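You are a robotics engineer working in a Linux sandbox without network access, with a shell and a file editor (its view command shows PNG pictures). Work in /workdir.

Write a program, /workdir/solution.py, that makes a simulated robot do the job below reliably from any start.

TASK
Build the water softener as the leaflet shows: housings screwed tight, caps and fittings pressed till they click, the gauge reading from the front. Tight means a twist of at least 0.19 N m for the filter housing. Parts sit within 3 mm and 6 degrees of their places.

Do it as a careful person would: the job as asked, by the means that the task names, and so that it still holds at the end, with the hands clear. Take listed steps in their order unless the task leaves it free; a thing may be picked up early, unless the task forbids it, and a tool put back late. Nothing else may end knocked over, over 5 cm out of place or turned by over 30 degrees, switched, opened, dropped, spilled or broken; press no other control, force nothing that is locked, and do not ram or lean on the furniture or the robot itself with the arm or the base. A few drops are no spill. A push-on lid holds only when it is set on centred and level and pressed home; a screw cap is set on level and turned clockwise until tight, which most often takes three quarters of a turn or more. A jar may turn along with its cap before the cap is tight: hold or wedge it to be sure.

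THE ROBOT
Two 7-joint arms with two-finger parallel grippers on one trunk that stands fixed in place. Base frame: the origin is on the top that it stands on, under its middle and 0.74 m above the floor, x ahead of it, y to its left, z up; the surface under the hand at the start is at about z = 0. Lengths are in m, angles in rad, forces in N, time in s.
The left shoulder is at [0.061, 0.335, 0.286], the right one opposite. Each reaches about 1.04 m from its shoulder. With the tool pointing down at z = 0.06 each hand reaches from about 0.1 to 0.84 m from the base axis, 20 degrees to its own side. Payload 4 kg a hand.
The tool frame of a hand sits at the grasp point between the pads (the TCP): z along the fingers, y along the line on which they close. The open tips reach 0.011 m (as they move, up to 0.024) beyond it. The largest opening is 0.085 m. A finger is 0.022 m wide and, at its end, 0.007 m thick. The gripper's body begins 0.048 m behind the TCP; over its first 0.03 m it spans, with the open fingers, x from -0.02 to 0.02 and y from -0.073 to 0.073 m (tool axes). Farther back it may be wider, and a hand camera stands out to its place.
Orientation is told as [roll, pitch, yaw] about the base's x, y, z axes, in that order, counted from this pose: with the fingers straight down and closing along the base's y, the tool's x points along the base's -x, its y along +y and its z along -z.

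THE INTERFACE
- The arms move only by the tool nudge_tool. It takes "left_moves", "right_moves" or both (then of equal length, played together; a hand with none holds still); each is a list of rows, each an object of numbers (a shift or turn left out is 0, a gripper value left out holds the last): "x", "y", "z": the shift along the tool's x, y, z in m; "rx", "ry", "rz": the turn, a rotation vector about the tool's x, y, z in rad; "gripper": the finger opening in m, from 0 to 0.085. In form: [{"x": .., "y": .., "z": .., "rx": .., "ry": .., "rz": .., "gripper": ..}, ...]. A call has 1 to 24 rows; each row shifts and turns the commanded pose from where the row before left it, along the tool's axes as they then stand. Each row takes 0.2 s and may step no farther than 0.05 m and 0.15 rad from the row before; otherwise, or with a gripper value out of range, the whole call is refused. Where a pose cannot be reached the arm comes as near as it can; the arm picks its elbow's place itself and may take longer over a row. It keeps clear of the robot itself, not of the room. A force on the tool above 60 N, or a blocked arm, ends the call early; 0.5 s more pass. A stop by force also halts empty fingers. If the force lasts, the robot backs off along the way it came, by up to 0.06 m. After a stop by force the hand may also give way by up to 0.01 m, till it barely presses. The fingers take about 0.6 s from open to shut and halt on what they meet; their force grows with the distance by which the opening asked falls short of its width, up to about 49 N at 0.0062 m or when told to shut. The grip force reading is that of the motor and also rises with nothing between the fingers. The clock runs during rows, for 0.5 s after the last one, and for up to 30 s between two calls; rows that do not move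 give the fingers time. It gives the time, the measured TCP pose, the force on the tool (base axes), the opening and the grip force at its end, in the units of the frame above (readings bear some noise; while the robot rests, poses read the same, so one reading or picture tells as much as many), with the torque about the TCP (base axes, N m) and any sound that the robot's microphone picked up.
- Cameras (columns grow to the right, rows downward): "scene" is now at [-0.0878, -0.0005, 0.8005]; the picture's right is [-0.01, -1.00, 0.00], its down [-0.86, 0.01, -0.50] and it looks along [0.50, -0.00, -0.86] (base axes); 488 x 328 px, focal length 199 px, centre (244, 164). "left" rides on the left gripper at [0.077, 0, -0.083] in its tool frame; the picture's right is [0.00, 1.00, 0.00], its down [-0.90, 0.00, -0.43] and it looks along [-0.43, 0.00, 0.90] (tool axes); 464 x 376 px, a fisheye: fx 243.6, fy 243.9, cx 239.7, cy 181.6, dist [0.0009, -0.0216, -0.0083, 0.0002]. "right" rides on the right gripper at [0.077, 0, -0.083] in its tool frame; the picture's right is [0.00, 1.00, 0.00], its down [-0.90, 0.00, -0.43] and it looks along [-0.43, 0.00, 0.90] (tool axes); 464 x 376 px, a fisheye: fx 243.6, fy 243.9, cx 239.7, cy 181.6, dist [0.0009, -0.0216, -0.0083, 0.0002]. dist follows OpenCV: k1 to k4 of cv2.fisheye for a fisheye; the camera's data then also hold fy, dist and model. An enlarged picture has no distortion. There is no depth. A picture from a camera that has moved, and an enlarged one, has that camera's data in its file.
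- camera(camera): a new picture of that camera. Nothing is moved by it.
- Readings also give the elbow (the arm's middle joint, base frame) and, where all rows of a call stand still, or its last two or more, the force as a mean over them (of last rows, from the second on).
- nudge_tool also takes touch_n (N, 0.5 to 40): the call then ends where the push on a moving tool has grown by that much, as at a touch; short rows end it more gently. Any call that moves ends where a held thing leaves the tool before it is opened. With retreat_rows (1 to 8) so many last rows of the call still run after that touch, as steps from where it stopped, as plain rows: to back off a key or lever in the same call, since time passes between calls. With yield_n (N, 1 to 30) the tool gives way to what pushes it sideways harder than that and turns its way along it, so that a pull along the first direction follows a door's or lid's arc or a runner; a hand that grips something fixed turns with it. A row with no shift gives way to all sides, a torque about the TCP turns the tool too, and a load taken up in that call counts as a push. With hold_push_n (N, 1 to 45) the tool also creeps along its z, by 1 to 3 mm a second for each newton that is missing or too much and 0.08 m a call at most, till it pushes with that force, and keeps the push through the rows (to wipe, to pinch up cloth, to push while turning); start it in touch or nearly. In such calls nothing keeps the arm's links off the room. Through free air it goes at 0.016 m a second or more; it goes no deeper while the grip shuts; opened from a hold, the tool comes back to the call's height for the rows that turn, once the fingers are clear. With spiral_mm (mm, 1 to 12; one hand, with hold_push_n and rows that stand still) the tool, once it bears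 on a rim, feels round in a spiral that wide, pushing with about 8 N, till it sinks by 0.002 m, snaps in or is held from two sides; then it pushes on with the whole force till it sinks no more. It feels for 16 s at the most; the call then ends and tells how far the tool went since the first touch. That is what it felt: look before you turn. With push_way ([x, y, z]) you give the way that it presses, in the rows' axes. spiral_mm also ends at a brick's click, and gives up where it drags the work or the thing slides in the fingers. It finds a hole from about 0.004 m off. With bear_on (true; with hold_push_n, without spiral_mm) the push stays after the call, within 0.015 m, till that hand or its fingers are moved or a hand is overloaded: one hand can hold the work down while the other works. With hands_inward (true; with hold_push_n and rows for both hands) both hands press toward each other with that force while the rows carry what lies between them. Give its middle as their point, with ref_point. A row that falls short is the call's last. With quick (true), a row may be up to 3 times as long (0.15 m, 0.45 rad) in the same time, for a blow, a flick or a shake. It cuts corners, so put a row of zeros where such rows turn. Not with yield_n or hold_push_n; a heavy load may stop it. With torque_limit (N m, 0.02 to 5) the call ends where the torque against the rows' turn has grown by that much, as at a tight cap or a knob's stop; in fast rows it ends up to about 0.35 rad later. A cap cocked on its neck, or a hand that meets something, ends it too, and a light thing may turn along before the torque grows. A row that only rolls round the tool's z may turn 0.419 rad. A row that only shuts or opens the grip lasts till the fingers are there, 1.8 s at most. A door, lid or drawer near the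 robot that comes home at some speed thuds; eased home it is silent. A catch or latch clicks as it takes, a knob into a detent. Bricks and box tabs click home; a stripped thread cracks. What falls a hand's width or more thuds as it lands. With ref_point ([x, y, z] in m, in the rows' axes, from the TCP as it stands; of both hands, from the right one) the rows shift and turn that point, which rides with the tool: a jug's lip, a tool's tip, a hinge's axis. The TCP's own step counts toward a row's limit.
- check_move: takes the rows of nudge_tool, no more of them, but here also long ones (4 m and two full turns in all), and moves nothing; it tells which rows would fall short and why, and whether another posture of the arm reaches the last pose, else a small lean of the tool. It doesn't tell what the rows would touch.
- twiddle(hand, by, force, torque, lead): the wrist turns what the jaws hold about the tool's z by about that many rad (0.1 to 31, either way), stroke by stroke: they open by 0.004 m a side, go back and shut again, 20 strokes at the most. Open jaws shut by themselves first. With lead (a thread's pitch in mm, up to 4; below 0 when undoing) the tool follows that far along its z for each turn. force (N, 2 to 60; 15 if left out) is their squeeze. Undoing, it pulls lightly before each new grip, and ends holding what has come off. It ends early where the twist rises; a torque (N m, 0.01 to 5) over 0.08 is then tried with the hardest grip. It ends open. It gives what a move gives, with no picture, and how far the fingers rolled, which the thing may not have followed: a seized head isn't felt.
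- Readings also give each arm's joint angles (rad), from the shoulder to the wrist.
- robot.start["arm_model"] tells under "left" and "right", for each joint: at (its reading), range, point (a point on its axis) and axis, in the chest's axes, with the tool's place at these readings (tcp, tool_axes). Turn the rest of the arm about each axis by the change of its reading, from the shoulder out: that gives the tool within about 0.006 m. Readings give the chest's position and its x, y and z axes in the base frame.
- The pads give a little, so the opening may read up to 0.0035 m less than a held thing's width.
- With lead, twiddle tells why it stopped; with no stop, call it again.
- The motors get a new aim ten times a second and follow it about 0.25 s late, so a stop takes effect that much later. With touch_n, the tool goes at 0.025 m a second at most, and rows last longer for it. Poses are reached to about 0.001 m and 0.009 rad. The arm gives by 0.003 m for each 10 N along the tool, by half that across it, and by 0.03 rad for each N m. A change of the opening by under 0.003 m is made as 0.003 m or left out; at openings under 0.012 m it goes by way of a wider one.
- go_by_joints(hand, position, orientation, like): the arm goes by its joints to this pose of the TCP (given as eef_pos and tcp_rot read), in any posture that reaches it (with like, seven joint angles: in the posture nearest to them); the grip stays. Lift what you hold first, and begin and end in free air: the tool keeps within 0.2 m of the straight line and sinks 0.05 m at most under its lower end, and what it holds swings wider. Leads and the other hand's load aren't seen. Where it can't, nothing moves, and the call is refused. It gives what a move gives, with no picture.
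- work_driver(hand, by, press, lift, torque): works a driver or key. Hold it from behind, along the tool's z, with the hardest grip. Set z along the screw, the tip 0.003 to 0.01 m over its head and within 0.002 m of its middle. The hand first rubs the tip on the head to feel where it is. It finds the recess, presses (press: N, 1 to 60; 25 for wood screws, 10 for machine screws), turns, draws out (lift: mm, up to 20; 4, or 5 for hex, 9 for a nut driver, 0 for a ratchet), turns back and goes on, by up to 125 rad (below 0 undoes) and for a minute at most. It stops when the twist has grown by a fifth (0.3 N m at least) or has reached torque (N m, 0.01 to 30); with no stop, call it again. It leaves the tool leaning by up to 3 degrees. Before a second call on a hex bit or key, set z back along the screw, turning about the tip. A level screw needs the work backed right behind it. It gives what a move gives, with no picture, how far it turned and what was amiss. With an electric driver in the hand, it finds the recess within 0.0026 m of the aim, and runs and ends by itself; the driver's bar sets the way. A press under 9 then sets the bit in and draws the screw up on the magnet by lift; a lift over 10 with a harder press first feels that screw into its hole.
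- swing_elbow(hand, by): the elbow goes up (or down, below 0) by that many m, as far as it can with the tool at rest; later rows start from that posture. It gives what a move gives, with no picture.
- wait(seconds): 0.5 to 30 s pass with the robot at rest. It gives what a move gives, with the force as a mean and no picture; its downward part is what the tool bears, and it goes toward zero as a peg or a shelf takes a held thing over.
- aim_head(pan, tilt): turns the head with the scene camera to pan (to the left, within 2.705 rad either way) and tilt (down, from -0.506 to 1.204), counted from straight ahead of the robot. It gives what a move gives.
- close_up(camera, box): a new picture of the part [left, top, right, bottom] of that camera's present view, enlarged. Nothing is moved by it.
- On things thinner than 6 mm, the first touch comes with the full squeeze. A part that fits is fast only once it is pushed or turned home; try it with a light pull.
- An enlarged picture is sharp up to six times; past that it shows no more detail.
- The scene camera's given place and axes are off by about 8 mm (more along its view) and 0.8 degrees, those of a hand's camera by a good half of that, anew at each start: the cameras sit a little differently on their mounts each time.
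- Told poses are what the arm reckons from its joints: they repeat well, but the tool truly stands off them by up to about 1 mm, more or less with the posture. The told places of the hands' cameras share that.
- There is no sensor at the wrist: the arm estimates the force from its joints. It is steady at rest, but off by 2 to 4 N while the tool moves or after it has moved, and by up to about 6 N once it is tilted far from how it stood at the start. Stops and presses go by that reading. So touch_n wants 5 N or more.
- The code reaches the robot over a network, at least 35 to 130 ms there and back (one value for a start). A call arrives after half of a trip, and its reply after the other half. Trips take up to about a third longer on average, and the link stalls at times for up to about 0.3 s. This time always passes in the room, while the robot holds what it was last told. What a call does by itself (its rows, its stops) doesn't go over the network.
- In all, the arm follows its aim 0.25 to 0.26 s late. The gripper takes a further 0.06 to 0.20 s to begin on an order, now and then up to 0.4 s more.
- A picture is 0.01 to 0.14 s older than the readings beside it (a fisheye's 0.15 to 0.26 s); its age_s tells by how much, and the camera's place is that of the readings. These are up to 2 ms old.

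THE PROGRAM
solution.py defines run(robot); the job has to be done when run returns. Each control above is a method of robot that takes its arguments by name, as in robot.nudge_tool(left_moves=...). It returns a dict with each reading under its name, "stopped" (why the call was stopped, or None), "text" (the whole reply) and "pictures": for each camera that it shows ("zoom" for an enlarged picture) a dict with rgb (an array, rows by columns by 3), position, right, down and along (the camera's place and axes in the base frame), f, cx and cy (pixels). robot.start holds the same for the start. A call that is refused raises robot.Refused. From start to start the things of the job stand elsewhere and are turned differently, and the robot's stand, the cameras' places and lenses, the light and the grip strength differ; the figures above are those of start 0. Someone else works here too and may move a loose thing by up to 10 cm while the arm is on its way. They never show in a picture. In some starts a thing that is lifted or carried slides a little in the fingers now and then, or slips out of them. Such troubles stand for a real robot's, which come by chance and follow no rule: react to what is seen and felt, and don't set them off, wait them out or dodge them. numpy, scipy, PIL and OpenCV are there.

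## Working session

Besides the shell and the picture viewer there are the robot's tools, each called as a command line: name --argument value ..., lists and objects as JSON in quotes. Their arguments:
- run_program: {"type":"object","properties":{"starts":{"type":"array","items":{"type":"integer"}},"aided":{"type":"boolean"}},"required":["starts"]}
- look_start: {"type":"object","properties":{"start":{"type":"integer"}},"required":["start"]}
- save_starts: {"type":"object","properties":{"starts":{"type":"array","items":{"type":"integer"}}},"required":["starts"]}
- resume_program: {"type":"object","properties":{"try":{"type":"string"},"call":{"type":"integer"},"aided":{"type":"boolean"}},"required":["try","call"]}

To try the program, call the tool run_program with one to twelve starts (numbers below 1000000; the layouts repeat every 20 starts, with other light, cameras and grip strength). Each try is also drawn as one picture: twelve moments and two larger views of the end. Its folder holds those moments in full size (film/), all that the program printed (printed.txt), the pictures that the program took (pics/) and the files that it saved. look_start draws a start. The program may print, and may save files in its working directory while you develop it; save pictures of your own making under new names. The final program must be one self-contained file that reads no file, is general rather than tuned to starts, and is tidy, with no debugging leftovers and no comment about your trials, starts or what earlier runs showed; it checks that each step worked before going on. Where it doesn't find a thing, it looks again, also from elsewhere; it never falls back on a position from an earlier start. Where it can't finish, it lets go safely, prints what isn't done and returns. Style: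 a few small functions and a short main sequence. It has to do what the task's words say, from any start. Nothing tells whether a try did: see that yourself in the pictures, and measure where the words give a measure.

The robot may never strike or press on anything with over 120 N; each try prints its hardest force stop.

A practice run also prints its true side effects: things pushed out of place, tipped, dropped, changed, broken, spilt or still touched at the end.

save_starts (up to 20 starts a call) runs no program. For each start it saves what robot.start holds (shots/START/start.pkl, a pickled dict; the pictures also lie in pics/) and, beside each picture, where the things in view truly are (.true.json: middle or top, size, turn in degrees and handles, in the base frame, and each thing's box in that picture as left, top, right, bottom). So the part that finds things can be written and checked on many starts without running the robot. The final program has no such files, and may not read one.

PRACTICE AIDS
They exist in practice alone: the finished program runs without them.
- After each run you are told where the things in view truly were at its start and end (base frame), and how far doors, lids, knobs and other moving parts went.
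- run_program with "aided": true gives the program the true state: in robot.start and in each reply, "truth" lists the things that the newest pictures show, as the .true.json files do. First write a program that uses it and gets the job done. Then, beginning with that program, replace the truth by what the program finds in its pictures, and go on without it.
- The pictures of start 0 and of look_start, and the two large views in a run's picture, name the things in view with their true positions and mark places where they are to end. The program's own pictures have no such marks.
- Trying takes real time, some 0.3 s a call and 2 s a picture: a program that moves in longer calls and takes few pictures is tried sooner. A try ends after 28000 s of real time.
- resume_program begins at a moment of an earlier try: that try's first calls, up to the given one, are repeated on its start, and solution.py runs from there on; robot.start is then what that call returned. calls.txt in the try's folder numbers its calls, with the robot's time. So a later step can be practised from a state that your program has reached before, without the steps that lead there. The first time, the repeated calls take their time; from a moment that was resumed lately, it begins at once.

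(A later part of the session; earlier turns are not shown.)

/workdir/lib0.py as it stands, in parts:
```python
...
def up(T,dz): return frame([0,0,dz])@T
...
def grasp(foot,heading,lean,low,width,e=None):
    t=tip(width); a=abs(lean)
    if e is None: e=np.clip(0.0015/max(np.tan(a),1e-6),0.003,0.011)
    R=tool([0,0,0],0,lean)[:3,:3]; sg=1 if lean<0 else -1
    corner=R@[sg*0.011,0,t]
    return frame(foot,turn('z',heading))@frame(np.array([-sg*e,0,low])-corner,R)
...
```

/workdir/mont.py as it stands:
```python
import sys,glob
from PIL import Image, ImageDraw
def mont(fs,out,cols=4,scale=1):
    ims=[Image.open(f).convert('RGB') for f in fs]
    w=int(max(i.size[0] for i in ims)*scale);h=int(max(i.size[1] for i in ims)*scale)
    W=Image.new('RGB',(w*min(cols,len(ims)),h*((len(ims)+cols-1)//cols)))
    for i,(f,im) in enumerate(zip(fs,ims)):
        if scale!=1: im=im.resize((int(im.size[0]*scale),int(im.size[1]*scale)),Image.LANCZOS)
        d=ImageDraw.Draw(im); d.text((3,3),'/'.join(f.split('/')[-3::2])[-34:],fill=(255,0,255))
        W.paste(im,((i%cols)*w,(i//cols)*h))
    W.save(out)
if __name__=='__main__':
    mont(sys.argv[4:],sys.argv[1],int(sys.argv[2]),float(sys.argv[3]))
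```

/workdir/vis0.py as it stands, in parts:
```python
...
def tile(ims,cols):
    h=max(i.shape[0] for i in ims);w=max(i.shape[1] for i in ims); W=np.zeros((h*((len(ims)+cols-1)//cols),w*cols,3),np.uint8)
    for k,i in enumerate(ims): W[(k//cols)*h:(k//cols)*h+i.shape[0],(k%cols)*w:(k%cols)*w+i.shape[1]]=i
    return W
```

run_program --starts '[15]' --aided true

```text
start 15: the program ran to its end; ended at 54 s after 22 calls; force stops 0; side effects: none; picture: runs/014_start15/film.png
truly, at the start (base frame, m): softener base middle [0.209, 0.033, 0.043], turned -112.0 degrees; sealing ring middle [0.165, 0.315, 0.009], turned -90.0 degrees; sediment cartridge middle [0.295, 0.315, 0.041], turned -90.0 degrees; sealing ring middle [0.165, 0.39, 0.009], turned -90.0 degrees; resin cartridge middle [0.295, 0.39, 0.041], turned -90.0 degrees; sealing ring middle [0.165, 0.465, 0.009], turned -90.0 degrees; carbon cartridge middle [0.295, 0.465, 0.041], turned -90.0 degrees; cartridge cap middle [0.227, 0.315, 0.011], turned -90.0 degrees; filter housing middle [0.265, -0.22, 0.06], turned -90.0 degrees; cartridge cap middle [0.227, 0.39, 0.011], turned -90.0 degrees; filter housing middle [0.275, -0.312, 0.06], turned -90.0 degrees; cartridge cap middle [0.227, 0.465, 0.011], turned -90.0 degrees; filter housing middle [0.36, -0.245, 0.06], turned -90.0 degrees; inlet nipple middle [0.048, -0.241, 0.009], turned -38.0 degrees; outlet nipple middle [0.199, -0.222, 0.013], turned 28.0 degrees; pressure gauge middle [0.175, -0.32, 0.015], turned -90.0 degrees
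truly, at the end (base frame, m): softener base middle [0.209, 0.033, 0.043], turned -112.0 degrees; sealing ring middle [0.165, 0.315, 0.009], turned -90.0 degrees; sediment cartridge middle [0.295, 0.315, 0.041], turned -90.0 degrees; resin cartridge middle [0.295, 0.39, 0.041], turned -90.0 degrees; carbon cartridge middle [0.295, 0.465, 0.041], turned -90.0 degrees; cartridge cap middle [0.227, 0.315, 0.011], turned -90.0 degrees; filter housing middle [0.265, -0.22, 0.06], turned -90.0 degrees; cartridge cap middle [0.227, 0.39, 0.011], turned -90.0 degrees; filter housing middle [0.275, -0.312, 0.06], turned -90.0 degrees; cartridge cap middle [0.227, 0.465, 0.011], turned -90.0 degrees; filter housing middle [0.36, -0.245, 0.06], turned -90.0 degrees; inlet nipple middle [0.048, -0.241, 0.009], turned -38.0 degrees; outlet nipple middle [0.199, -0.222, 0.013], turned 28.0 degrees; pressure gauge middle [0.175, -0.32, 0.015], turned -90.0 degrees; blending knob middle [0.205, -0.378, 0.014], turned -90.0 degrees; parts tray middle [0.275, -0.29, 0.006], turned -90.0 degrees
2] [0.002, 0.503, 0.701] F [-0.2, -0.2, 0.5] M [0.35, 0.09, -0.03] w 0.0852 0.1 |  {}
     miss [ 0.5 -0.2  0. ] [0.407, 0.112, 0.239, 2.204, -0.431, 1.206, 2.508]
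wait 31.6 [0.2205, 0.1801, 0.2198] [0.004, 0.501, 0.702] F [-0.2, -0.5, 0.5] M [0.39, 0.1, -0.01] w 0.0852 0.0 |  {}
gj 46.4 [0.2204, -0.1802, 0.2006] [-0.004, 0.496, -0.604] F [-2.2, -1.0, 0.1] M [0.18, -0.2, -0.2] w 0.0852 0.0 |  {}
     want [ 0.22 -0.18  0.2 ] [ 0.   0.5 -0.6] [ 0.23  0.18 -0.    2.21 -0.4   1.14  2.55] got [0.178, 0.175, -0.058, 2.206, -0.387, 1.138, 2.532]
wait 47.6 [0.2204, -0.1802, 0.2006] [-0.004, 0.496, -0.604] F [-2.1, -1.0, 0.1] M [0.18, -0.19, -0.2] w 0.0852 0.0 |  {}
line 49.2 [0.1992, -0.1796, 0.1591] [0.01, 0.707, 0.012] F [-2.9, -0.9, -1.1] M [0.29, -0.33, -0.13] w 0.0852 0.1 |  {}
     miss [-0.8  0.4 -0.9] [0.3, 0.499, -0.15, 2.063, -0.234, 1.239, 2.847]
wait 50.4 [0.1995, -0.1795, 0.1594] [0.011, 0.703, 0.009] F [-2.8, -0.9, -1.1] M [0.29, -0.32, -0.13] w 0.0852 0.1 |  {}
line 52.3 [0.2006, -0.1995, 0.16] [-0.002, 0.701, 0.799] F [-1.6, 0.0, -2.4] M [-0.16, -0.16, 0.12] w 0.0852 0.0 |  {}
     miss [0.6 0.5 0. ] [0.417, 0.579, -0.499, 1.988, 0.178, 1.347, 2.894]
wait 53.5 [0.2005, -0.1995, 0.16] [-0.002, 0.701, 0.796] F [-1.6, -0.1, -2.4] M [-0.16, -0.15, 0.12] w 0.0852 0.0 |  {}
[0.0, 0.0, 0.1] right hand would fall short: row 15, 16, 17, 18, 19, 20 (row 15: the arm would meet the robot's body; short by 0.009 m and 0.0 rad; no clear posture reaches the last pose from here; it does with the tool turned by [-0.227, 0.035, 0.122] rad about the base axes)
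[0.0, 0.0, 0.2] right hand would fall short: row 17, 18, 19, 20 (row 17: the arm would meet the robot's body; short by 0.013 m and 0.0 rad; another posture of the arm reaches the last pose)
[0.06, -0.33, 0.05] right hand would fall short: row 14, 15, 16, 17, 18, 19, 20 (row 14: the arm would meet the robot's body; short by 0.011 m and 0.0 rad; no clear posture reaches the last pose from here)
[0.05, -0.24, 0.03] right hand would fall short: row 19, 20 (row 19: the arm would meet the robot's body; short by 0.006 m and 0.0 rad; no clear posture reaches the last pose from here; it does with the tool turned by [-0.14, -0.14, 0.175] rad about the base axes)
[0.1, -0.03, 0.03] right hand would fall short: row 19, 20 (row 19: the arm would meet the other arm; short by 0.007 m and 0.0 rad; no clear posture reaches the last pose from here; it does with the tool turned by [-0.035, 0.227, -0.122] rad about the base axes)
```

```bash
cd /workdir && d=$(ls -d runs/*|tail -1); ls $d/pics; python mont.py tmp/a.png 4 1 $d/pics/*.png
```

```text
000_left.json
000_left.png
000_right.json
000_right.png
000_scene.json
000_scene.png
006_left.json
006_left.png
009_left.json
009_left.png
013_right.json
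013_right.png
016_right.json
016_right.png
020_right.json
020_right.png
021_zoom.json
021_zoom.png
```

View /workdir/tmp/a.png

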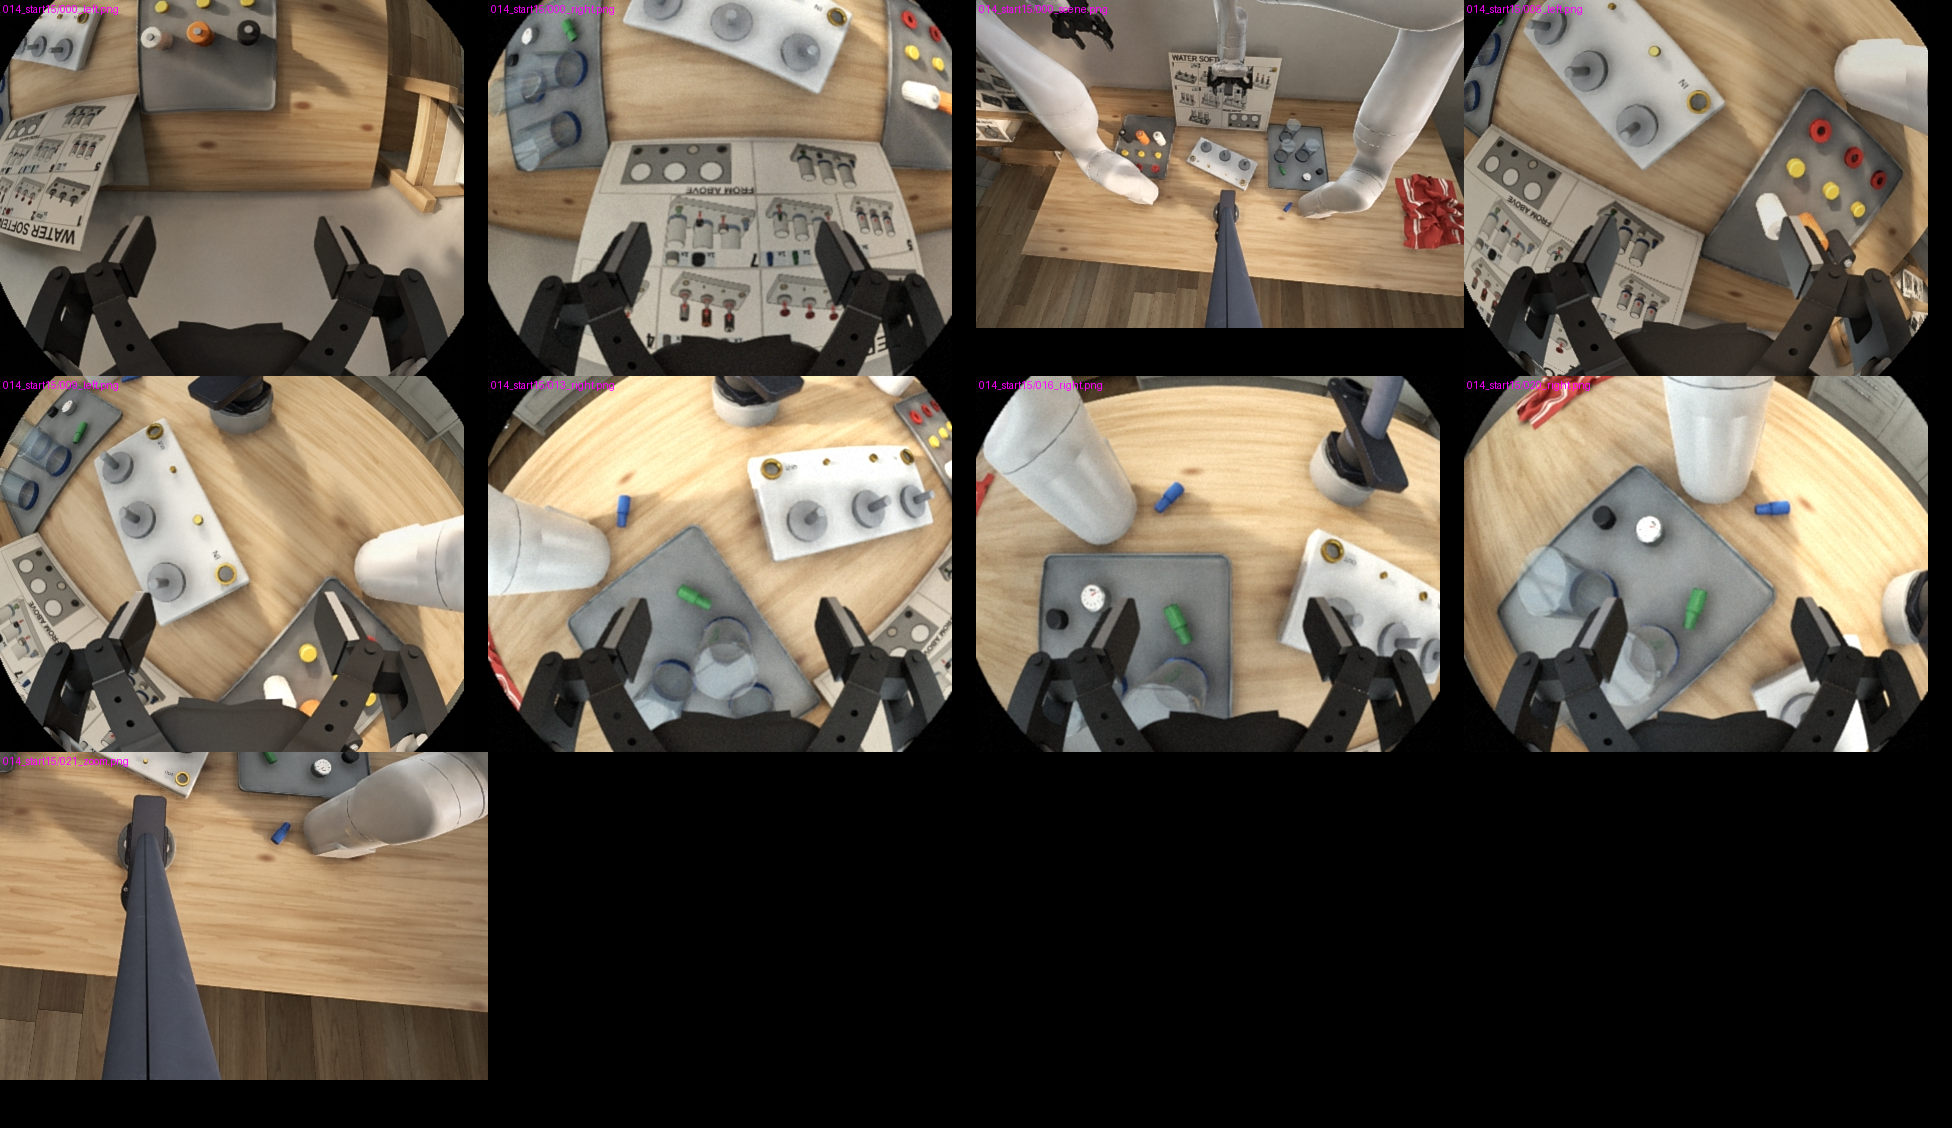

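```bash
mkdir -p /workdir/src && cd /workdir/src && cat > a_head.py <<'EOF'
"""Builds the water softener of the leaflet with two arms and their cameras.

Lengths are in metres. A part's frame stands in the middle of its foot, with z up its axis. The base's frame stands on
the table under its middle, with x to the right and y to the back as seen from its front.
"""
from dataclasses import dataclass

import cv2
import numpy as np
from scipy.ndimage import map_coordinates
from scipy.optimize import least_squares
from scipy.spatial import ConvexHull
from scipy.spatial.distance import cdist
from scipy.spatial.transform import Rotation


@dataclass(frozen=True)
class Kind:
    """A kind of part: a stack of round sections, each as (bottom, top, radius)."""
    name: str
    sections: tuple
    low: float              # height of the fingertips over the foot in a grasp
    squeeze: float          # how far the opening asked falls short of the width
    joint: str              # "rest", "click" or "screw"
    entry: float            # how far above its seat the foot first meets what it goes on

    @property
    def radius(self):
        return self.sections[0][2]

    @property
    def height(self):
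        return self.sections[-1][1]


CARTRIDGE = ((0, 0.066, 0.0175), (0.066, 0.073, 0.0058))
NIPPLE = ((0, 0.024, 0.0085), (0.024, 0.043, 0.007))
RING = Kind("sealing ring", ((0, 0.009, 0.016),), 0.0015, 0.004, "rest", 0.040)
SEDIMENT = Kind("sediment cartridge", CARTRIDGE, 0.04, 0.007, "rest", 0.031)
RESIN = Kind("resin cartridge", CARTRIDGE, 0.04, 0.007, "rest", 0.031)
CARBON = Kind("carbon cartridge", CARTRIDGE, 0.04, 0.007, "rest", 0.031)
CAP = Kind("cartridge cap", ((0, 0.014, 0.012),), 0.004, 0.01, "click", 0.007)
HOUSING = Kind("filter housing", ((0, 0.111, 0.029),), 0.085, 0.007, "screw", 0.1)
INLET = Kind("inlet nipple", NIPPLE, 0.012, 0.01, "click", 0.009)
OUTLET = Kind("outlet nipple", NIPPLE, 0.012, 0.01, "click", 0.009)
KNOB = Kind("blending knob", ((0, 0.02, 0.013),), 0.006, 0.01, "click", 0.009)
GAUGE = Kind("pressure gauge", ((0, 0.022, 0.016),), 0.006, 0.01, "click", 0.009)

BASE_HALF, BASE_TOP = np.array([0.138, 0.066]), 0.034
POSTS = [(x, 0.028) for x in (-0.09, 0, 0.09)]
FITTINGS = {INLET: (-0.115, -0.043, 0.0125), OUTLET: (0.115, -0.043, 0.0125),
            KNOB: (0.04, -0.043, 0.0035), GAUGE: (-0.04, -0.043, 0.0055)}       # x, y and radius of socket or pin
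FITTING_TOP = 0.043
STEPS = ([(RING, (*post, 0.046)) for post in POSTS]
         + [(kind, (*post, 0.055)) for kind, post in zip((SEDIMENT, RESIN, CARBON), POSTS)]
         + [(CAP, (*post, 0.121)) for post in POSTS]
         + [(HOUSING, (*post, 0.035)) for post in POSTS]
         + [(kind, (x, y, BASE_TOP)) for kind, (x, y, _) in FITTINGS.items()])

DOWN = np.diag([-1.0, 1.0, -1.0])
HEADINGS = np.arange(24) * np.pi / 12
ROBOT_PILLARS = np.array([(0, 0, 0.05, 0.09), (0.045, 0, 0.033, 0.09), (0, 0, 0.025, 0.9),
                          (0.06, 0.33, 0.052, 0.36), (0.06, -0.33, 0.052, 0.36)])      # x, y, radius, top


class Trouble(Exception):
    """An attempt at a step has to be given up."""


# ---------------------------------------------------------------- geometry

def frame(position=(0, 0, 0), axes=np.eye(3)):
    position, axes = np.asarray(position, float), np.asarray(axes, float)
    out = np.zeros(np.broadcast_shapes(position.shape[:-1], axes.shape[:-2]) + (4, 4))
    out[..., :3, :3], out[..., :3, 3], out[..., 3, 3] = axes, position, 1
    return out


def turn(axis, angle):
    vector = np.asarray(angle, float)[..., None] * (np.eye(3)["xyz".index(axis)] if isinstance(axis, str) else axis)
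    return Rotation.from_rotvec(vector.reshape(-1, 3)).as_matrix().reshape(vector.shape[:-1] + (3, 3))


def spin(angle):
    return frame(axes=turn("z", angle))


def raised(pose, by):
    return frame((0, 0, by)) @ pose


def carry(pose, points):
    """The points, given in the frame of a pose (or of each of many), in the outer frame."""
    return np.asarray(points) @ np.swapaxes(pose[..., :3, :3], -1, -2) + pose[..., None, :3, 3]


def gap(a, b):
    """Distance and angle between two poses."""
    return np.linalg.norm(a[:3, 3] - b[:3, 3]), Rotation.from_matrix(a[:3, :3].T @ b[:3, :3]).magnitude()


def fingertip(width):
    """How far the fingertips reach beyond the TCP at this opening."""
    return 0.024 - 0.0572 * (1 - np.sqrt(1 - ((width / 2 - 0.006) / 0.0572) ** 2))


def hand_spheres(width):
    """Fingers, gripper, camera and wrist as rows of x, y, z, radius in the tool frame."""
    tip, half = fingertip(width), width / 2
    side = [(x, half + y, tip - z, 0) for x in (-0.011, 0, 0.011) for y in (0, 0.008) for z in (0, 0.018)]
    side += [(0, half + 0.008, tip - 0.036, 0.014), (0, half + 0.017, tip - 0.053, 0.016), (0, 0.05, -0.068, 0.023),
             (0, 0.018, -0.085, 0.037), (0.078, 0.025, -0.1, 0.022), (0.055, 0.028, -0.165, 0.026)]
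    middle = [(0.078, 0, -0.095, 0.022), (0.05, 0, -0.12, 0.025)] + [(0, 0, z, 0.046) for z in (-0.135, -0.19, -0.25, -0.31)]
    return np.vstack([side, np.array(side) * (1, -1, 1, 1), middle])


EOF
cat > b_arm.py <<'EOF'
# ---------------------------------------------------------------- arms

class Arm:
    """One arm: its kinematics, its last readings and its plain moves."""

    def __init__(self, robot, side):
        self.robot, self.side = robot, side
        model, chest = robot.start["arm_model"][side], np.array(robot.start["chest position"])
        self.at, self.limits = np.array(model["at"]), np.array(model["range"])
        self.pivots, self.axes = model["point"] + chest, [a / np.linalg.norm(a) for a in np.array(model["axis"])]
        self.tool = frame(model["tcp"] + chest, np.transpose(model["tool_axes"]))
        self.upright, pivots, axes = (x[0] for x in self.forward(np.zeros((1, 7))))
        self.shoulder = np.r_[pivots[0, :2], pivots[1, 2]]
        self.lengths = np.diff(np.r_[pivots[1::2, 2], self.upright[2, 3]])
        self.sense = np.round(axes[:, 1] + axes[:, 2])
        self.keep(robot.start)
        self.aim = self.pose                    # the commanded pose
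        self.held = None                        # the thing in the hand and its pose in the tool frame

    def keep(self, reply):
        self.pose = frame(reply[f"{self.side}_eef_pos"], Rotation.from_euler("xyz", reply[f"{self.side}_tcp_rot"]).as_matrix() @ DOWN)
        self.joints, self.width = np.array(reply[f"{self.side}_joint angles"]), reply[f"{self.side}_gripper_width"]
        self.force, self.moment = np.array(reply[f"{self.side}_ft_force"]), np.array(reply[f"{self.side}_moment"])
        return reply

    def forward(self, joints):
        """Tool poses, joint pivots and joint axes of many postures."""
        link, pivots, axes = frame(np.zeros((len(joints), 3))), [], []
        for angle, pivot, axis in zip((joints - self.at).T, self.pivots, self.axes):
            pivots.append(link[:, :3, :3] @ pivot + link[:, :3, 3])
            axes.append(link[:, :3, :3] @ axis)
            rotation = turn(axis, angle)
            link = link @ frame(pivot - rotation @ pivot, rotation)
        return link @ self.tool, np.stack(pivots, 1), np.stack(axes, 1)

    def solve(self, poses):
        """Elbow-up postures for many poses, and each one's least room to a joint's end (below 0: out of reach)."""
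        upper, fore, hand = self.lengths
        x, y, z = (poses[:, :3, 3] - hand * poses[:, :3, 2] - self.shoulder).T
        elbow = np.arccos(np.clip((x * x + y * y + z * z - upper ** 2 - fore ** 2) / (2 * upper * fore), -1, 1))
        swing = np.arctan2(y, x)
        lift = np.arctan2(np.hypot(x, y), z) - np.arctan2(fore * np.sin(elbow), upper + fore * np.cos(elbow))
        m = (turn("z", swing) @ turn("y", lift + elbow)).transpose(0, 2, 1) @ poses[:, :3, :3] @ self.upright[:3, :3].T
        flip = np.where(m[:, 0, 2] < -abs(m[:, 1, 2]), -1, 1)
        wrist = (np.arctan2(flip * m[:, 1, 2], flip * m[:, 0, 2]), flip * np.arccos(np.clip(m[:, 2, 2], -1, 1)),
                 np.arctan2(flip * m[:, 2, 1], -flip * m[:, 2, 0]))
        joints = np.column_stack([swing, lift, 0 * x, elbow, *wrist]) * self.sense
        room = np.minimum(joints - self.limits[:, 0], self.limits[:, 1] - joints) - (0, 0, 0, 0, 0.1, 0, 0.15)
        return joints, np.minimum(room.min(1), elbow - 0.3)

    def body(self, joints, width, load=None):
        """Spheres that cover the hand, its load and the arm's links in many postures: middles and radii."""
        poses, pivots, _ = self.forward(joints)
        spheres = hand_spheres(width) if load is None else np.vstack([hand_spheres(width), load])
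        links = np.stack([pivots[:, 3] + t * (pivots[:, 5] - pivots[:, 3]) for t in (0, 0.25, 0.5, 0.75)]
                         + [(pivots[:, 3] * 2 + pivots[:, 1]) / 3], 1)
        return np.concatenate([carry(poses, spheres[:, :3]), links], 1), np.r_[spheres[:, 3], [0.052] * 5]

    def rows(self, goal, step, start=None):
        """The rows of a straight line from the commanded pose."""
        start = self.aim if start is None else start
        shift, twist = goal[:3, 3] - start[:3, 3], Rotation.from_matrix(start[:3, :3].T @ goal[:3, :3]).as_rotvec()
        count = int(max(np.linalg.norm(shift) / step, np.linalg.norm(twist) / 0.14)) + 1
        axes = start[:3, :3] @ turn(twist, np.arange(count) / count)
        return [dict(zip(("x", "y", "z", "rx", "ry", "rz"), np.r_[shift @ a, twist] / count)) for a in axes]

    def nudge(self, rows, **options):
        return self.keep(self.robot.nudge_tool(**{f"{self.side}_moves": rows}, **options))

    def slide(self, goal, step=0.04, rest=0, **options):
        """Goes straight to a pose and rests there for some rows; tells whether nothing stopped it."""
        rows = self.rows(goal, step) + [{}] * rest
        for first in range(0, len(rows), 24):
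            reply = self.nudge(rows[first:first + 24], **options)
            if reply["stopped"] or any("out of reach" in key for key in reply):
                self.aim = self.pose
                return False
        self.aim = goal
        return True

    def swing(self, goal, joints):
        """Goes to a pose by the joints; tells whether the robot found a way."""
        orientation = Rotation.from_matrix(goal[:3, :3] @ DOWN).as_euler("xyz")
        try:
            reply = self.keep(self.robot.go_by_joints(hand=self.side, position=goal[:3, 3].tolist(),
                                                      orientation=orientation.tolist(), like=joints.tolist()))
        except self.robot.Refused:
            return False
        self.aim = self.pose if reply["stopped"] else goal
        return not reply["stopped"]

    def reaches(self, goal):
        """Asks the robot whether a straight line to this pose is free of the robot itself."""
        reply = self.robot.check_move(**{f"{self.side}_moves": self.rows(goal, 0.03)[:24]})
        return not any("fall short" in key for key in reply)

    def grip(self, width):
        self.nudge([{"gripper": float(np.clip(width, 0, 0.085))}])

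    def push(self, force, rows, **options):
        """Presses straight down with this force."""
        reply = self.nudge([{}] * rows, hold_push_n=force, push_way=(-self.pose[2, :3]).tolist(), **options)
        self.aim = self.pose
        return reply

    def load(self):
        """Spheres that cover the held thing, in the tool frame."""
        if self.held is None:
            return None
        thing, pose = self.held
        ring = thing.kind.radius * np.column_stack([np.cos(HEADINGS[::3]), np.sin(HEADINGS[::3]), np.zeros(8)])
        points = np.vstack([ring + (0, 0, z) for z in np.linspace(0, thing.kind.height, 3)] + [np.zeros(3)])
        return np.column_stack([carry(pose, points), np.zeros(len(points))])


EOF
cat > c_plan.py <<'EOF'
# ---------------------------------------------------------------- the table and the plans made for it

@dataclass(eq=False)
class Thing:
    kind: Kind
    pose: np.ndarray
    seated: bool = False

    @property
    def upright(self):
        return self.pose[2, 2] > 0.7

    @property
    def middle(self):
        return carry(self.pose, [(0, 0, self.kind.height / 2)])[0]

    @property
    def floor(self):
        """The height of what it rests on."""
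        return self.middle[2] - (self.kind.height / 2 if abs(self.pose[2, 2]) > 0.7 else self.kind.radius)

    def pillars(self):
        """Upright cylinders that cover it, as rows of x, y, radius, top."""
        kind = self.kind
        if self.upright:
            return [(*self.pose[:2, 3], radius, self.pose[2, 3] + top) for _, top, radius in kind.sections]
        return [(x, y, kind.radius, z + kind.radius) for x, y, z in carry(self.pose, np.outer(np.linspace(0, kind.height, 5), (0, 0, 1)))]


class Table:
    """What is known to stand where."""

    def __init__(self):
        self.base, self.things, self.spots = None, [], []       # spots: flat places that parts were taken from

    def move_base(self, pose):
        for thing in self.things:
            if thing.seated:
                thing.pose = pose @ np.linalg.inv(self.base) @ thing.pose
        self.base = pose

    def pillars(self, without):
        studs = [(*post, *size) for post in POSTS for size in ((0.0245, 0.046), (0.006, 0.086))]
        studs = np.array(studs + [(*fitting, FITTING_TOP) for fitting in FITTINGS.values()])
        studs[:, :2] = studs[:, :2] @ self.base[:2, :2].T + self.base[:2, 3]
        return np.array([*studs, *(pillar for thing in self.things if thing is not without for pillar in thing.pillars())])

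    def outside(self, points):
        """How far points lie outside the area that the robot and the parts span, beyond which the room begins."""
        corners = carry(self.base, [(*(BASE_HALF * (x, y)), 0) for x in (-1, 1) for y in (-1, 1)])
        anchors = [*corners, *self.spots, *(thing.middle for thing in self.things), (0.06, 0.35, 0), (0.06, -0.35, 0), (-0.15, 0.15, 0), (-0.15, -0.15, 0)]
        sides = ConvexHull(np.array(anchors)[:, :2]).equations
        return (points[..., :2] @ sides[:, :2].T + sides[:, 2]).max(-1)

    def clearance(self, points, radii, without=None, robot=True):
        """How far each sphere stays from everything. The room is taken to rise steeply round the work area."""
        pillars = np.vstack([self.pillars(without), ROBOT_PILLARS]) if robot else self.pillars(without)
        flat, height = points.reshape(-1, 3)[:, :2], points[..., 2]
        beside = (cdist(flat, pillars[:, :2]) - pillars[:, 2]).reshape(*height.shape, -1)
        clear = np.maximum(beside, height[..., None] - pillars[:, 3]).min(-1)
        on_base = (abs((points[..., :2] - self.base[:2, 3]) @ self.base[:2, :2]) - BASE_HALF).max(-1)
        room = np.minimum(0.05 + 0.55 * height, 0.2) - self.outside(points)
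        return np.min([clear, np.maximum(on_base, height - BASE_TOP), height, room], 0) - radii


@dataclass
class Plan:
    cost: float
    arm: Arm
    grasp: np.ndarray       # the tool's pose in the part's frame
    goal: np.ndarray        # the part's pose at the end


HOVER = 0.07


def opening(kind):
    return min(2 * kind.radius + 0.014, 0.085)


def grasps(thing):
    """Tool poses that hold a thing by its sides, in its frame, and their costs."""
    kind, poses, costs = thing.kind, [], []
    for lean in (0, 0.15, 0.3, 0.45, 0.6, 0.75) if thing.upright else (0.65, 0.8, 0.95, 1.1, 1.3, 1.57, 1.85, 2.1, 2.3, 2.5):
        if thing.upright:
            low, out = kind.low, np.clip(0.0015 / max(np.tan(lean), 1e-6), 0.003, 0.011)
        else:
            low, out = min(kind.low, kind.height / 2), 0.022 * max(np.cos(lean), 0) - min(kind.radius - 0.002, 0.011)
            low = low if lean < 1.4 else kind.height * 0.4 - 0.011 * np.sin(lean)
        axes = turn("y", lean) @ DOWN
        pose = frame((out, 0, low) - axes @ (-0.011, 0, fingertip(2 * kind.radius)), axes) @ spin([0, np.pi][:1 + (lean > 0)])
        poses.append((spin(HEADINGS if thing.upright else HEADINGS[::12])[:, None] @ pose).reshape(-1, 4, 4))
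        costs += [4 * lean if thing.upright else 1.5 * abs(lean - 1.2)] * len(poses[-1])
    return np.concatenate(poses), np.array(costs)


def rate(arm, table, poses, width, rise, without=None, target=None):
    """The cost of coming down to each pose from a height above it, and the posture up there."""
    low, low_room = arm.solve(poses)
    high, high_room = arm.solve(raised(poses, rise))
    room = np.minimum(low_room, high_room)
    cost = np.where(room > 0.03, 8 * np.maximum(0.25 - room, 0) + np.maximum(abs(high - low).max(1) - 0.5, 0) * 3, np.inf)
    for some in np.array_split(np.flatnonzero(np.isfinite(cost)), 1 + len(poses) // 300):
        if len(some):
            clear = table.clearance(*arm.body(low[some], width), without)
            cost[some] += np.where(clear.min(1) > 0.0005, 0, np.inf) + (np.maximum(1 - clear / 0.025, 0) ** 2)[:, np.r_[hand_spheres(width)[:, 3], [1] * 5] > 0].sum(1)
    return cost, high


def plan_move(arms, table, thing, goals, rise, shunned):
    """The cheapest arm and grasp that take a thing from where it is to one of the goal poses."""
    holds, hold_costs = grasps(thing)
    width, best = opening(thing.kind), None
    for rank, arm in enumerate(arms):
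        cost, pick_joints = rate(arm, table, thing.pose @ holds, width, HOVER, thing)
        cost += hold_costs + 0.6 * abs(pick_joints - arm.joints).max(1) + 2.5 * rank
        for side, pose in shunned:
            cost += 6 * (side == arm.side) * (abs(thing.pose @ holds - pose)[:, :3].max((1, 2)) < 0.45)
        chosen = [i for i in np.argsort(cost)[:max(1500 // len(goals), 6)] if np.isfinite(cost[i])]
        if not chosen:
            continue
        place_cost, place_joints = rate(arm, table, (goals @ holds[chosen, None]).reshape(-1, 4, 4), width, rise, thing)
        way = abs(place_joints.reshape(len(chosen), -1, 7) - pick_joints[chosen, None]).max(2)
        total = cost[chosen, None] + place_cost.reshape(way.shape) + 0.8 * way
        i, j = np.unravel_index(total.argmin(), total.shape)
        if total[i, j] < (best.cost if best else np.inf):
            best = Plan(total[i, j], arm, holds[chosen[i]], goals[j])
    return best


def travel(arm, table, goal):
    """Takes the hand to a pose, as low over the table as clears everything on the way."""
    routes = []
    for level in np.arange(min(arm.aim[2, 3], goal[2, 3]), 0.45, 0.02):
        ends = np.array([raised(pose, max(level - pose[2, 3], 0)) for pose in (arm.aim, goal)])
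        joints, room = arm.solve(ends)
        if ends[0, 2, 3] <= arm.aim[2, 3]:
            joints[0], room[0] = arm.joints, 1
        if room.min() > 0:
            way = np.linspace(*joints, 30)
            routes.append((table.clearance(*arm.body(way, arm.width, arm.load()), arm.held and arm.held[0], False).min(), ends, way))
            if routes[-1][0] > 0.014:
                break
    clear, ends, way = max(routes, key=lambda route: route[0], default=(-1, None, None))
    if clear < 0:
        raise Trouble("no free way for the hand")
    if ends[0, 2, 3] > arm.aim[2, 3] + 0.002:
        arm.slide(ends[0])
    poses = arm.forward(way)[0]
    if not (arm.swing(ends[1], way[-1]) or all(arm.swing(poses[i], way[i]) or arm.slide(poses[i]) for i in (7, 15, 22)) and arm.swing(ends[1], way[-1])):
        raise Trouble("the arm did not get there")
    if ends[1, 2, 3] > goal[2, 3] + 0.002:
        arm.slide(goal)


def make_room(idle, busy, table, poses):
    """Moves the idle arm aside if it stands in the way of the other one's poses."""
    stops = np.vstack([busy.joints, busy.solve(np.array(poses))[0]])
    points, radii = busy.body(np.concatenate([np.linspace(a, b, 6) for a, b in zip(stops, stops[1:])]), 0.06)
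    swept, swept_radii = points[:, radii > 0.02].reshape(-1, 3), np.tile(radii[radii > 0.02], len(points))

    def distance(joints):
        points, radii = idle.body(joints, idle.width)
        return np.array([(cdist(p[radii > 0.01], swept) - swept_radii - radii[radii > 0.01, None]).min() for p in points])

    if distance(idle.joints[None])[0] > 0.07:
        return
    places = np.array([idle.shoulder * (1, 1, 0) + (reach * np.cos(a), reach * np.sin(a), 0.3) for a in HEADINGS for reach in (0.27, 0.36, 0.48, 0.6)])
    parks = frame(places[:, None], turn("z", HEADINGS[::4]) @ DOWN).reshape(-1, 4, 4)
    cost, joints = rate(idle, table, parks, idle.width, 0)
    free = np.isfinite(cost)
    cost[free] += 0.5 * abs(joints[free] - idle.joints).max(1) - 40 * np.minimum(distance(joints[free]), 0.18)
    travel(idle, table, parks[cost.argmin()])


EOF
cd /workdir && cat > tmp/offline.py <<'EOF'
import sys,json,pickle,time,numpy as np
src=''.join(open(f'/workdir/src/{n}.py').read() for n in ('a_head','b_arm','c_plan'))
import types
M=types.ModuleType('M'); sys.modules['M']=M; exec(src,M.__dict__); globals().update({k:v for k,v in M.__dict__.items() if not k.startswith('__')})
np.set_printoptions(precision=3,suppress=True,linewidth=170)
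KINDS={k.name:k for k,_ in STEPS}
class R: pass
def world(i,rng):
    r=R(); r.start=pickle.load(open(f'/workdir/shots/{i}/start.pkl','rb'))
    T={}
    for c in ('scene','left','right'):
        t=json.load(open(f'/workdir/shots/{i}/pics/000_{c}.true.json')); t=t if isinstance(t,list) else t['things']
        for x in t: T[(x['name'],tuple(x['centre']))]=x
    tb=Table()
    for x in T.values():
        if 'base' in x['name']: tb.base=frame([*x['centre'][:2],0],turn('z',np.radians(x['yaw'])))
        elif x['name'] in KINDS:
            k=KINDS[x['name']]
            if x['tilt']>45: p=frame(x['centre'],turn('z',rng.uniform(0,6.28))@turn('y',np.pi/2))@frame((0,0,-k.height/2))
            else: p=frame([*x['centre'][:2],x['foot_top_z'][0]],turn('z',np.radians(x['yaw'])))
            tb.things.append(Thing(k,p))
    if not any(t.kind is KNOB for t in tb.things):
        g=[t for t in tb.things if t.kind is GAUGE][0]; tb.things.append(Thing(KNOB,g.pose@frame((0.058,0.03,0))))
    return r,tb
if __name__=='__main__':
  rng=np.random.default_rng(int(sys.argv[1]))
  for i in range(20):
    r,tb=world(i,rng); arms=[Arm(r,'left'),Arm(r,'right')]; out=[]; t0=time.time(); trav=0
    for kind,seat in STEPS:
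        for attempt in range(4):
            cand=[t for t in tb.things if t.kind is kind and not t.seated]
            if not cand: out.append('missing'); break
            th=cand[0]
            S=tb.base@frame(seat)@spin([0.0] if kind is GAUGE else HEADINGS)
            p=plan_move(arms,tb,th,S,kind.entry+0.03,[]) if th.upright else None; mode=''
            if not p and not th.upright:
                G=(frame(np.array(tb.spots))[:,None]@spin(HEADINGS[::2])).reshape(-1,4,4); p=plan_move(arms,tb,th,G,0.05,[]); mode='^'
            if not p:
                rel=frame((-th.middle[0],-th.middle[1],-th.floor))@th.pose
                G=(frame(np.array(tb.spots))[:,None]@spin(HEADINGS[::2])).reshape(-1,4,4)@rel; p=plan_move(arms,tb,th,G,0.05,[]); mode='>'
            if not p: out.append('FAIL'+kind.name); break
            a=p.arm; q1=a.solve(raised(th.pose@p.grasp,HOVER)[None])[0][0]; q2=a.solve(raised(p.goal@p.grasp,kind.entry+0.03)[None])[0][0]
            trav+=abs(q1-a.joints).max()+abs(q2-q1).max(); a.joints=q2
            if arms[0] is not a: arms.reverse()
            out.append(f"{a.side[0].upper()}{mode}{np.arccos(-p.grasp[2,2]):.1f}/{p.cost:.0f}")
            tb.spots.append(np.r_[th.middle[:2],th.floor]); th.pose=p.goal
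            if not mode: th.seated=True; break
    print(i,' '.join(out),f'travel {trav:.0f} cpu {time.time()-t0:.0f}')
EOF
python tmp/offline.py 0
```

```text
0 L0.1/3 L0.1/3 L0.6/6 L0.1/2 L0.1/3 L0.4/3 L0.1/2 L0.1/3 L0.4/3 L0.8/4 R0.0/5 R0.1/2 R^1.3/4 R0.1/3 R^1.3/2 R0.1/3 R0.1/3 R0.1/4 travel 49 cpu 1
1 L0.1/4 L0.1/3 L0.0/3 L0.0/1 L0.0/1 L0.0/2 L0.1/2 L0.0/2 L0.0/2 L0.0/1 L0.1/2 L0.0/2 L^1.3/2 R0.1/4 R>1.3/1 R^1.3/3 L0.2/5 L0.1/3 L0.0/4 travel 44 cpu 1
2 L0.1/3 L0.1/4 L0.6/6 L0.1/2 L0.1/3 L0.4/4 L0.1/3 L0.1/3 L0.4/4 L0.8/4 R0.1/5 R0.1/3 R>1.3/2 R^1.1/3 R0.3/2 R^1.1/4 R0.3/3 R0.3/4 R0.1/4 travel 55 cpu 1
3 L0.0/2 L0.0/2 L0.0/2 L0.0/1 L0.0/1 L0.1/2 L0.0/1 L0.0/1 L0.0/1 L0.0/1 L0.0/1 L0.0/1 R^1.3/7 L0.1/4 L^1.1/4 L0.1/3 L0.1/3 L0.0/6 travel 38 cpu 1
4 L0.0/3 L0.1/3 R0.1/5 R0.0/1 R0.0/1 R0.0/1 R0.0/1 R0.0/1 R0.0/1 R0.0/1 R0.0/2 R0.0/2 R^1.0/4 R0.1/2 R^1.1/2 R0.1/2 R0.1/3 R0.1/4 travel 39 cpu 1
5 L0.0/2 L0.1/3 L0.6/6 L0.0/1 L0.1/2 L0.4/4 L0.0/1 L0.1/2 L0.4/4 L0.6/4 R0.0/5 Rnan/1 R^1.1/4 R0.0/4 R^1.1/4 R0.3/3 R0.3/4 R0.3/5 travel 44 cpu 1
6 R0.0/4 R0.0/2 R0.3/4 R0.0/1 R0.1/2 R0.4/4 R0.0/1 R0.1/2 R0.3/3 R0.0/2 R0.1/2 R0.0/2 L>1.6/5 R^1.1/5 R0.4/4 R^1.0/2 R0.4/5 R0.3/5 R>0.4/3 L0.0/6 travel 48 cpu 1
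7 L0.0/3 L0.0/2 L0.0/2 L0.0/1 L0.0/1 L0.1/2 L0.0/1 L0.0/1 Lnan/2 L0.0/1 L0.0/1 L0.0/1 L^1.1/3 L0.1/3 R^1.0/5 L0.1/4 L0.1/3 L0.0/7 travel 42 cpu 1
8 R0.0/5 R0.3/3 R0.4/4 R0.1/2 R0.4/3 L0.0/4 L0.1/2 L0.1/2 L0.1/2 L0.0/2 L0.3/3 L0.2/2 L^1.1/2 L0.3/3 L^1.1/4 L0.1/2 L0.4/4 L0.3/3 travel 42 cpu 1
9 R0.0/4 R0.3/3 R0.4/4 R0.1/2 R0.3/3 L0.0/4 L0.3/3 L0.3/2 L0.1/2 L0.3/3 L0.3/3 L0.3/3 R^1.1/5 R0.4/4 L>1.6/4 L^1.3/4 L0.1/3 L0.3/3 L0.1/3 travel 42 cpu 1
10 L0.1/3 L0.1/3 L0.0/3 L0.0/1 L0.0/1 L0.0/1 L0.0/1 L0.0/1 L0.0/2 L0.0/2 L0.2/3 L0.2/2 L^1.0/3 L0.3/3 L^1.1/2 L0.1/3 L0.3/3 L0.1/3 travel 39 cpu 1
11 L0.0/2 L0.0/2 L0.0/2 L0.0/1 L0.0/1 L0.1/2 L0.0/1 L0.0/1 L0.0/1 L0.0/1 L0.0/1 L0.0/1 R>1.6/5 L^1.1/5 L0.1/3 L^1.1/3 L0.1/4 L0.1/4 R0.4/10 travel 41 cpu 1
12 R0.6/6 R0.4/4 R0.4/5 R0.0/2 R0.3/3 R0.4/4 R0.0/1 R0.1/3 R0.4/4 R0.0/3 R0.3/3 Rnan/1 L>1.6/6 L^1.3/3 R0.1/6 R^0.8/3 L0.0/8 L0.1/6 L>nan/1 L0.1/8 travel 53 cpu 1
13 L0.1/3 L0.1/3 L0.0/3 L0.0/1 L0.0/1 L0.0/2 L0.0/1 L0.0/2 L0.0/2 L0.0/2 L0.3/3 L0.2/3 L^1.0/2 L0.1/2 L^1.0/2 L0.1/2 L0.3/3 L0.3/5 travel 42 cpu 1
14 L0.0/2 L0.1/3 L0.6/6 L0.0/1 L0.1/2 L0.4/4 L0.0/1 L0.1/2 L0.4/4 R0.0/4 R0.1/2 R0.2/2 R>1.3/1 R^0.8/2 R0.0/3 R>1.6/2 R>1.6/1 R>1.6/1 R>1.6/1 R0.1/2 R0.1/2 travel 38 cpu 1
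15 R0.6/6 R0.4/4 R0.4/5 R0.0/2 R0.3/3 R0.4/4 R0.0/2 R0.1/3 R0.4/4 R0.0/3 R0.3/3 Rnan/1 R>2.3/4 L^1.1/7 R0.3/5 L^1.1/7 L0.0/3 L0.1/5 L>0.1/1 L0.3/5 travel 50 cpu 1
16 L0.0/2 L0.1/3 R0.1/6 R0.0/1 R0.0/1 R0.0/2 R0.0/1 R0.0/1 R0.0/2 R0.0/1 R0.0/2 R0.1/2 R^1.3/6 R0.4/3 R^1.1/3 R0.1/2 R0.1/3 R0.1/4 travel 40 cpu 1
17 L0.1/3 L0.1/3 L0.0/2 L0.0/1 L0.0/1 L0.0/1 L0.0/1 L0.0/1 L0.0/2 L0.0/2 L0.3/3 L0.3/3 L^1.3/3 R0.1/4 R^1.1/2 R0.6/4 R0.3/3 R0.0/5 travel 36 cpu 1
18 L0.0/2 L0.1/3 L0.6/6 L0.0/1 L0.1/2 L0.4/4 L0.0/1 L0.1/2 L0.4/4 R0.0/4 Rnan/1 R0.0/1 L^0.8/5 L0.1/1 L>2.5/4 R^1.3/7 R0.1/2 R0.1/2 R0.1/3 travel 41 cpu 1
19 R0.0/4 R0.3/3 R0.4/5 R0.1/2 R0.3/3 L0.0/4 L0.3/3 L0.3/3 L0.3/3 L0.0/2 L0.1/2 Lnan/2 L^1.3/4 R0.1/5 L^1.1/6 L0.1/2 L0.1/3 L0.0/6 travel 45 cpu 1/workdir/tmp/offline.py:45: RuntimeWarning: invalid value encountered in arccos
  out.append(f"{a.side[0].upper()}{mode}{np.arccos(-p.grasp[2,2]):.1f}/{p.cost:.0f}")
```

```bash
cd /workdir && sed -i 's/costs += \[4 \* lean if thing.upright/costs += [4 * lean + (lean > 0) if thing.upright/' src/c_plan.py && cat > src/x_survey.py <<'EOF'
import pickle, time
KINDS={k.name:k for k,_ in STEPS}
LOG=[]
def things_of(r):
    return r['truth'] if isinstance(r['truth'],list) else r['truth']['things']
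def snap(robot,arm,tag,box=None,cam=None):
    cam=cam or arm.side
    r=robot.camera(camera=cam) if box is None else robot.close_up(camera=cam,box=[int(b) for b in box])
    p=r['pictures'][cam if box is None else 'zoom']
    LOG.append(dict(tag=tag,cam=cam,pic=p,truth=things_of(r),pose=arm and arm.pose,width=arm and arm.width,box=box)); return p
def proj(c,P):
    d=np.asarray(P,float)-c['position']; x,y,z=d@c['right'],d@c['down'],d@c['along']
    r=np.hypot(x,y); t=np.arctan2(r,z); k=c['dist']; td=t*(1+k[0]*t**2+k[1]*t**4+k[2]*t**6+k[3]*t**8)
    return np.array([c['cx']+c['f']*x/r*td, c['cy']+c['fy']*y/r*td])
def run(robot):
    t0=time.time()
    arms=[Arm(robot,'right'),Arm(robot,'left')]; tb=Table()
    for v in (50,160):
        for u in (66,183,300): snap(robot,None,'tile',[u,v,u+122,v+122],'scene')
    T={}
    for x in things_of(robot.start)+[x for l in LOG for x in l['truth']]: T[(x['name'],tuple(x['centre']))]=x
    for x in T.values():
        if 'base' in x['name']: tb.base=frame([*x['centre'][:2],0],turn('z',np.radians(x['yaw'])))
        elif x['name'] in KINDS:
            k=KINDS[x['name']]
            if x['tilt']>45: p=frame(x['centre'],turn('z',np.radians(x['yaw']))@turn('y',np.pi/2))@frame((0,0,-k.height/2))
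            else: p=frame([*x['centre'][:2],x['foot_top_z'][0]],turn('z',np.radians(x['yaw'])))
            tb.things.append(Thing(k,p))
    print(len(tb.things),'things')
    try:
        for arm,other in (arms,arms[::-1]):
            views=frame(tb.base[:3,3]+(0,0,0.18),turn('z',HEADINGS)@DOWN); cost,q=rate(arm,tb,views,0.085,0)
            best=min(((np.sum(cost[(i+s*np.array([0,6,12]))%24])+abs(q[i]-arm.joints).max()+abs(np.diff(q[(i+s*np.array([0,6,12]))%24],axis=0)).max(1).sum(),i,s) for i in range(24) for s in (-1,1)))
            if not np.isfinite(best[0]): print(arm.side,'no calibration views'); continue
            vs=views[(best[1]+best[2]*np.array([0,6,12]))%24]
            make_room(other,arm,tb,vs)
            for v in vs:
                travel(arm,tb,v); arm.slide(v,rest=2); p=snap(robot,arm,'calib'); print('calib',arm.side,gap(arm.pose,v),arm.joints)
        arms.reverse()
        for kind in (RING,CAP,SEDIMENT,RESIN,CARBON,HOUSING,KNOB,GAUGE,INLET,OUTLET):
            c=[t for t in tb.things if t.kind is kind]
            if not c: print('no',kind.name); continue
            th=c[0]; p=plan_move(arms,tb,th,th.pose[None],0.07,[])
            if p.arm is not arms[0]: arms.reverse()
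            arm=arms[0]; h=raised(th.pose@p.grasp,HOVER); make_room(arms[1],arm,tb,[h]); travel(arm,tb,h)
            arm.grip(opening(kind)); arm.slide(h,rest=1)
            w=snap(robot,arm,'wide '+kind.name); u,v=proj(w,th.middle); half=40+kind.height*500
            snap(robot,arm,'zoom '+kind.name,np.clip([u-half,v-half,u+half,v+half],0,[464,376,464,376]))
            print(kind.name,arm.side,arm.reaches(th.pose@p.grasp),np.round(gap(arm.pose,h),4),arm.joints)
    except Trouble as e: print('TROUBLE',e)
    finally:
        pickle.dump(LOG,open('log.pkl','wb')); print('real',time.time()-t0)
EOF
cat src/a_head.py src/b_arm.py src/c_plan.py src/x_survey.py > solution.py
```

```text
(no output)
```

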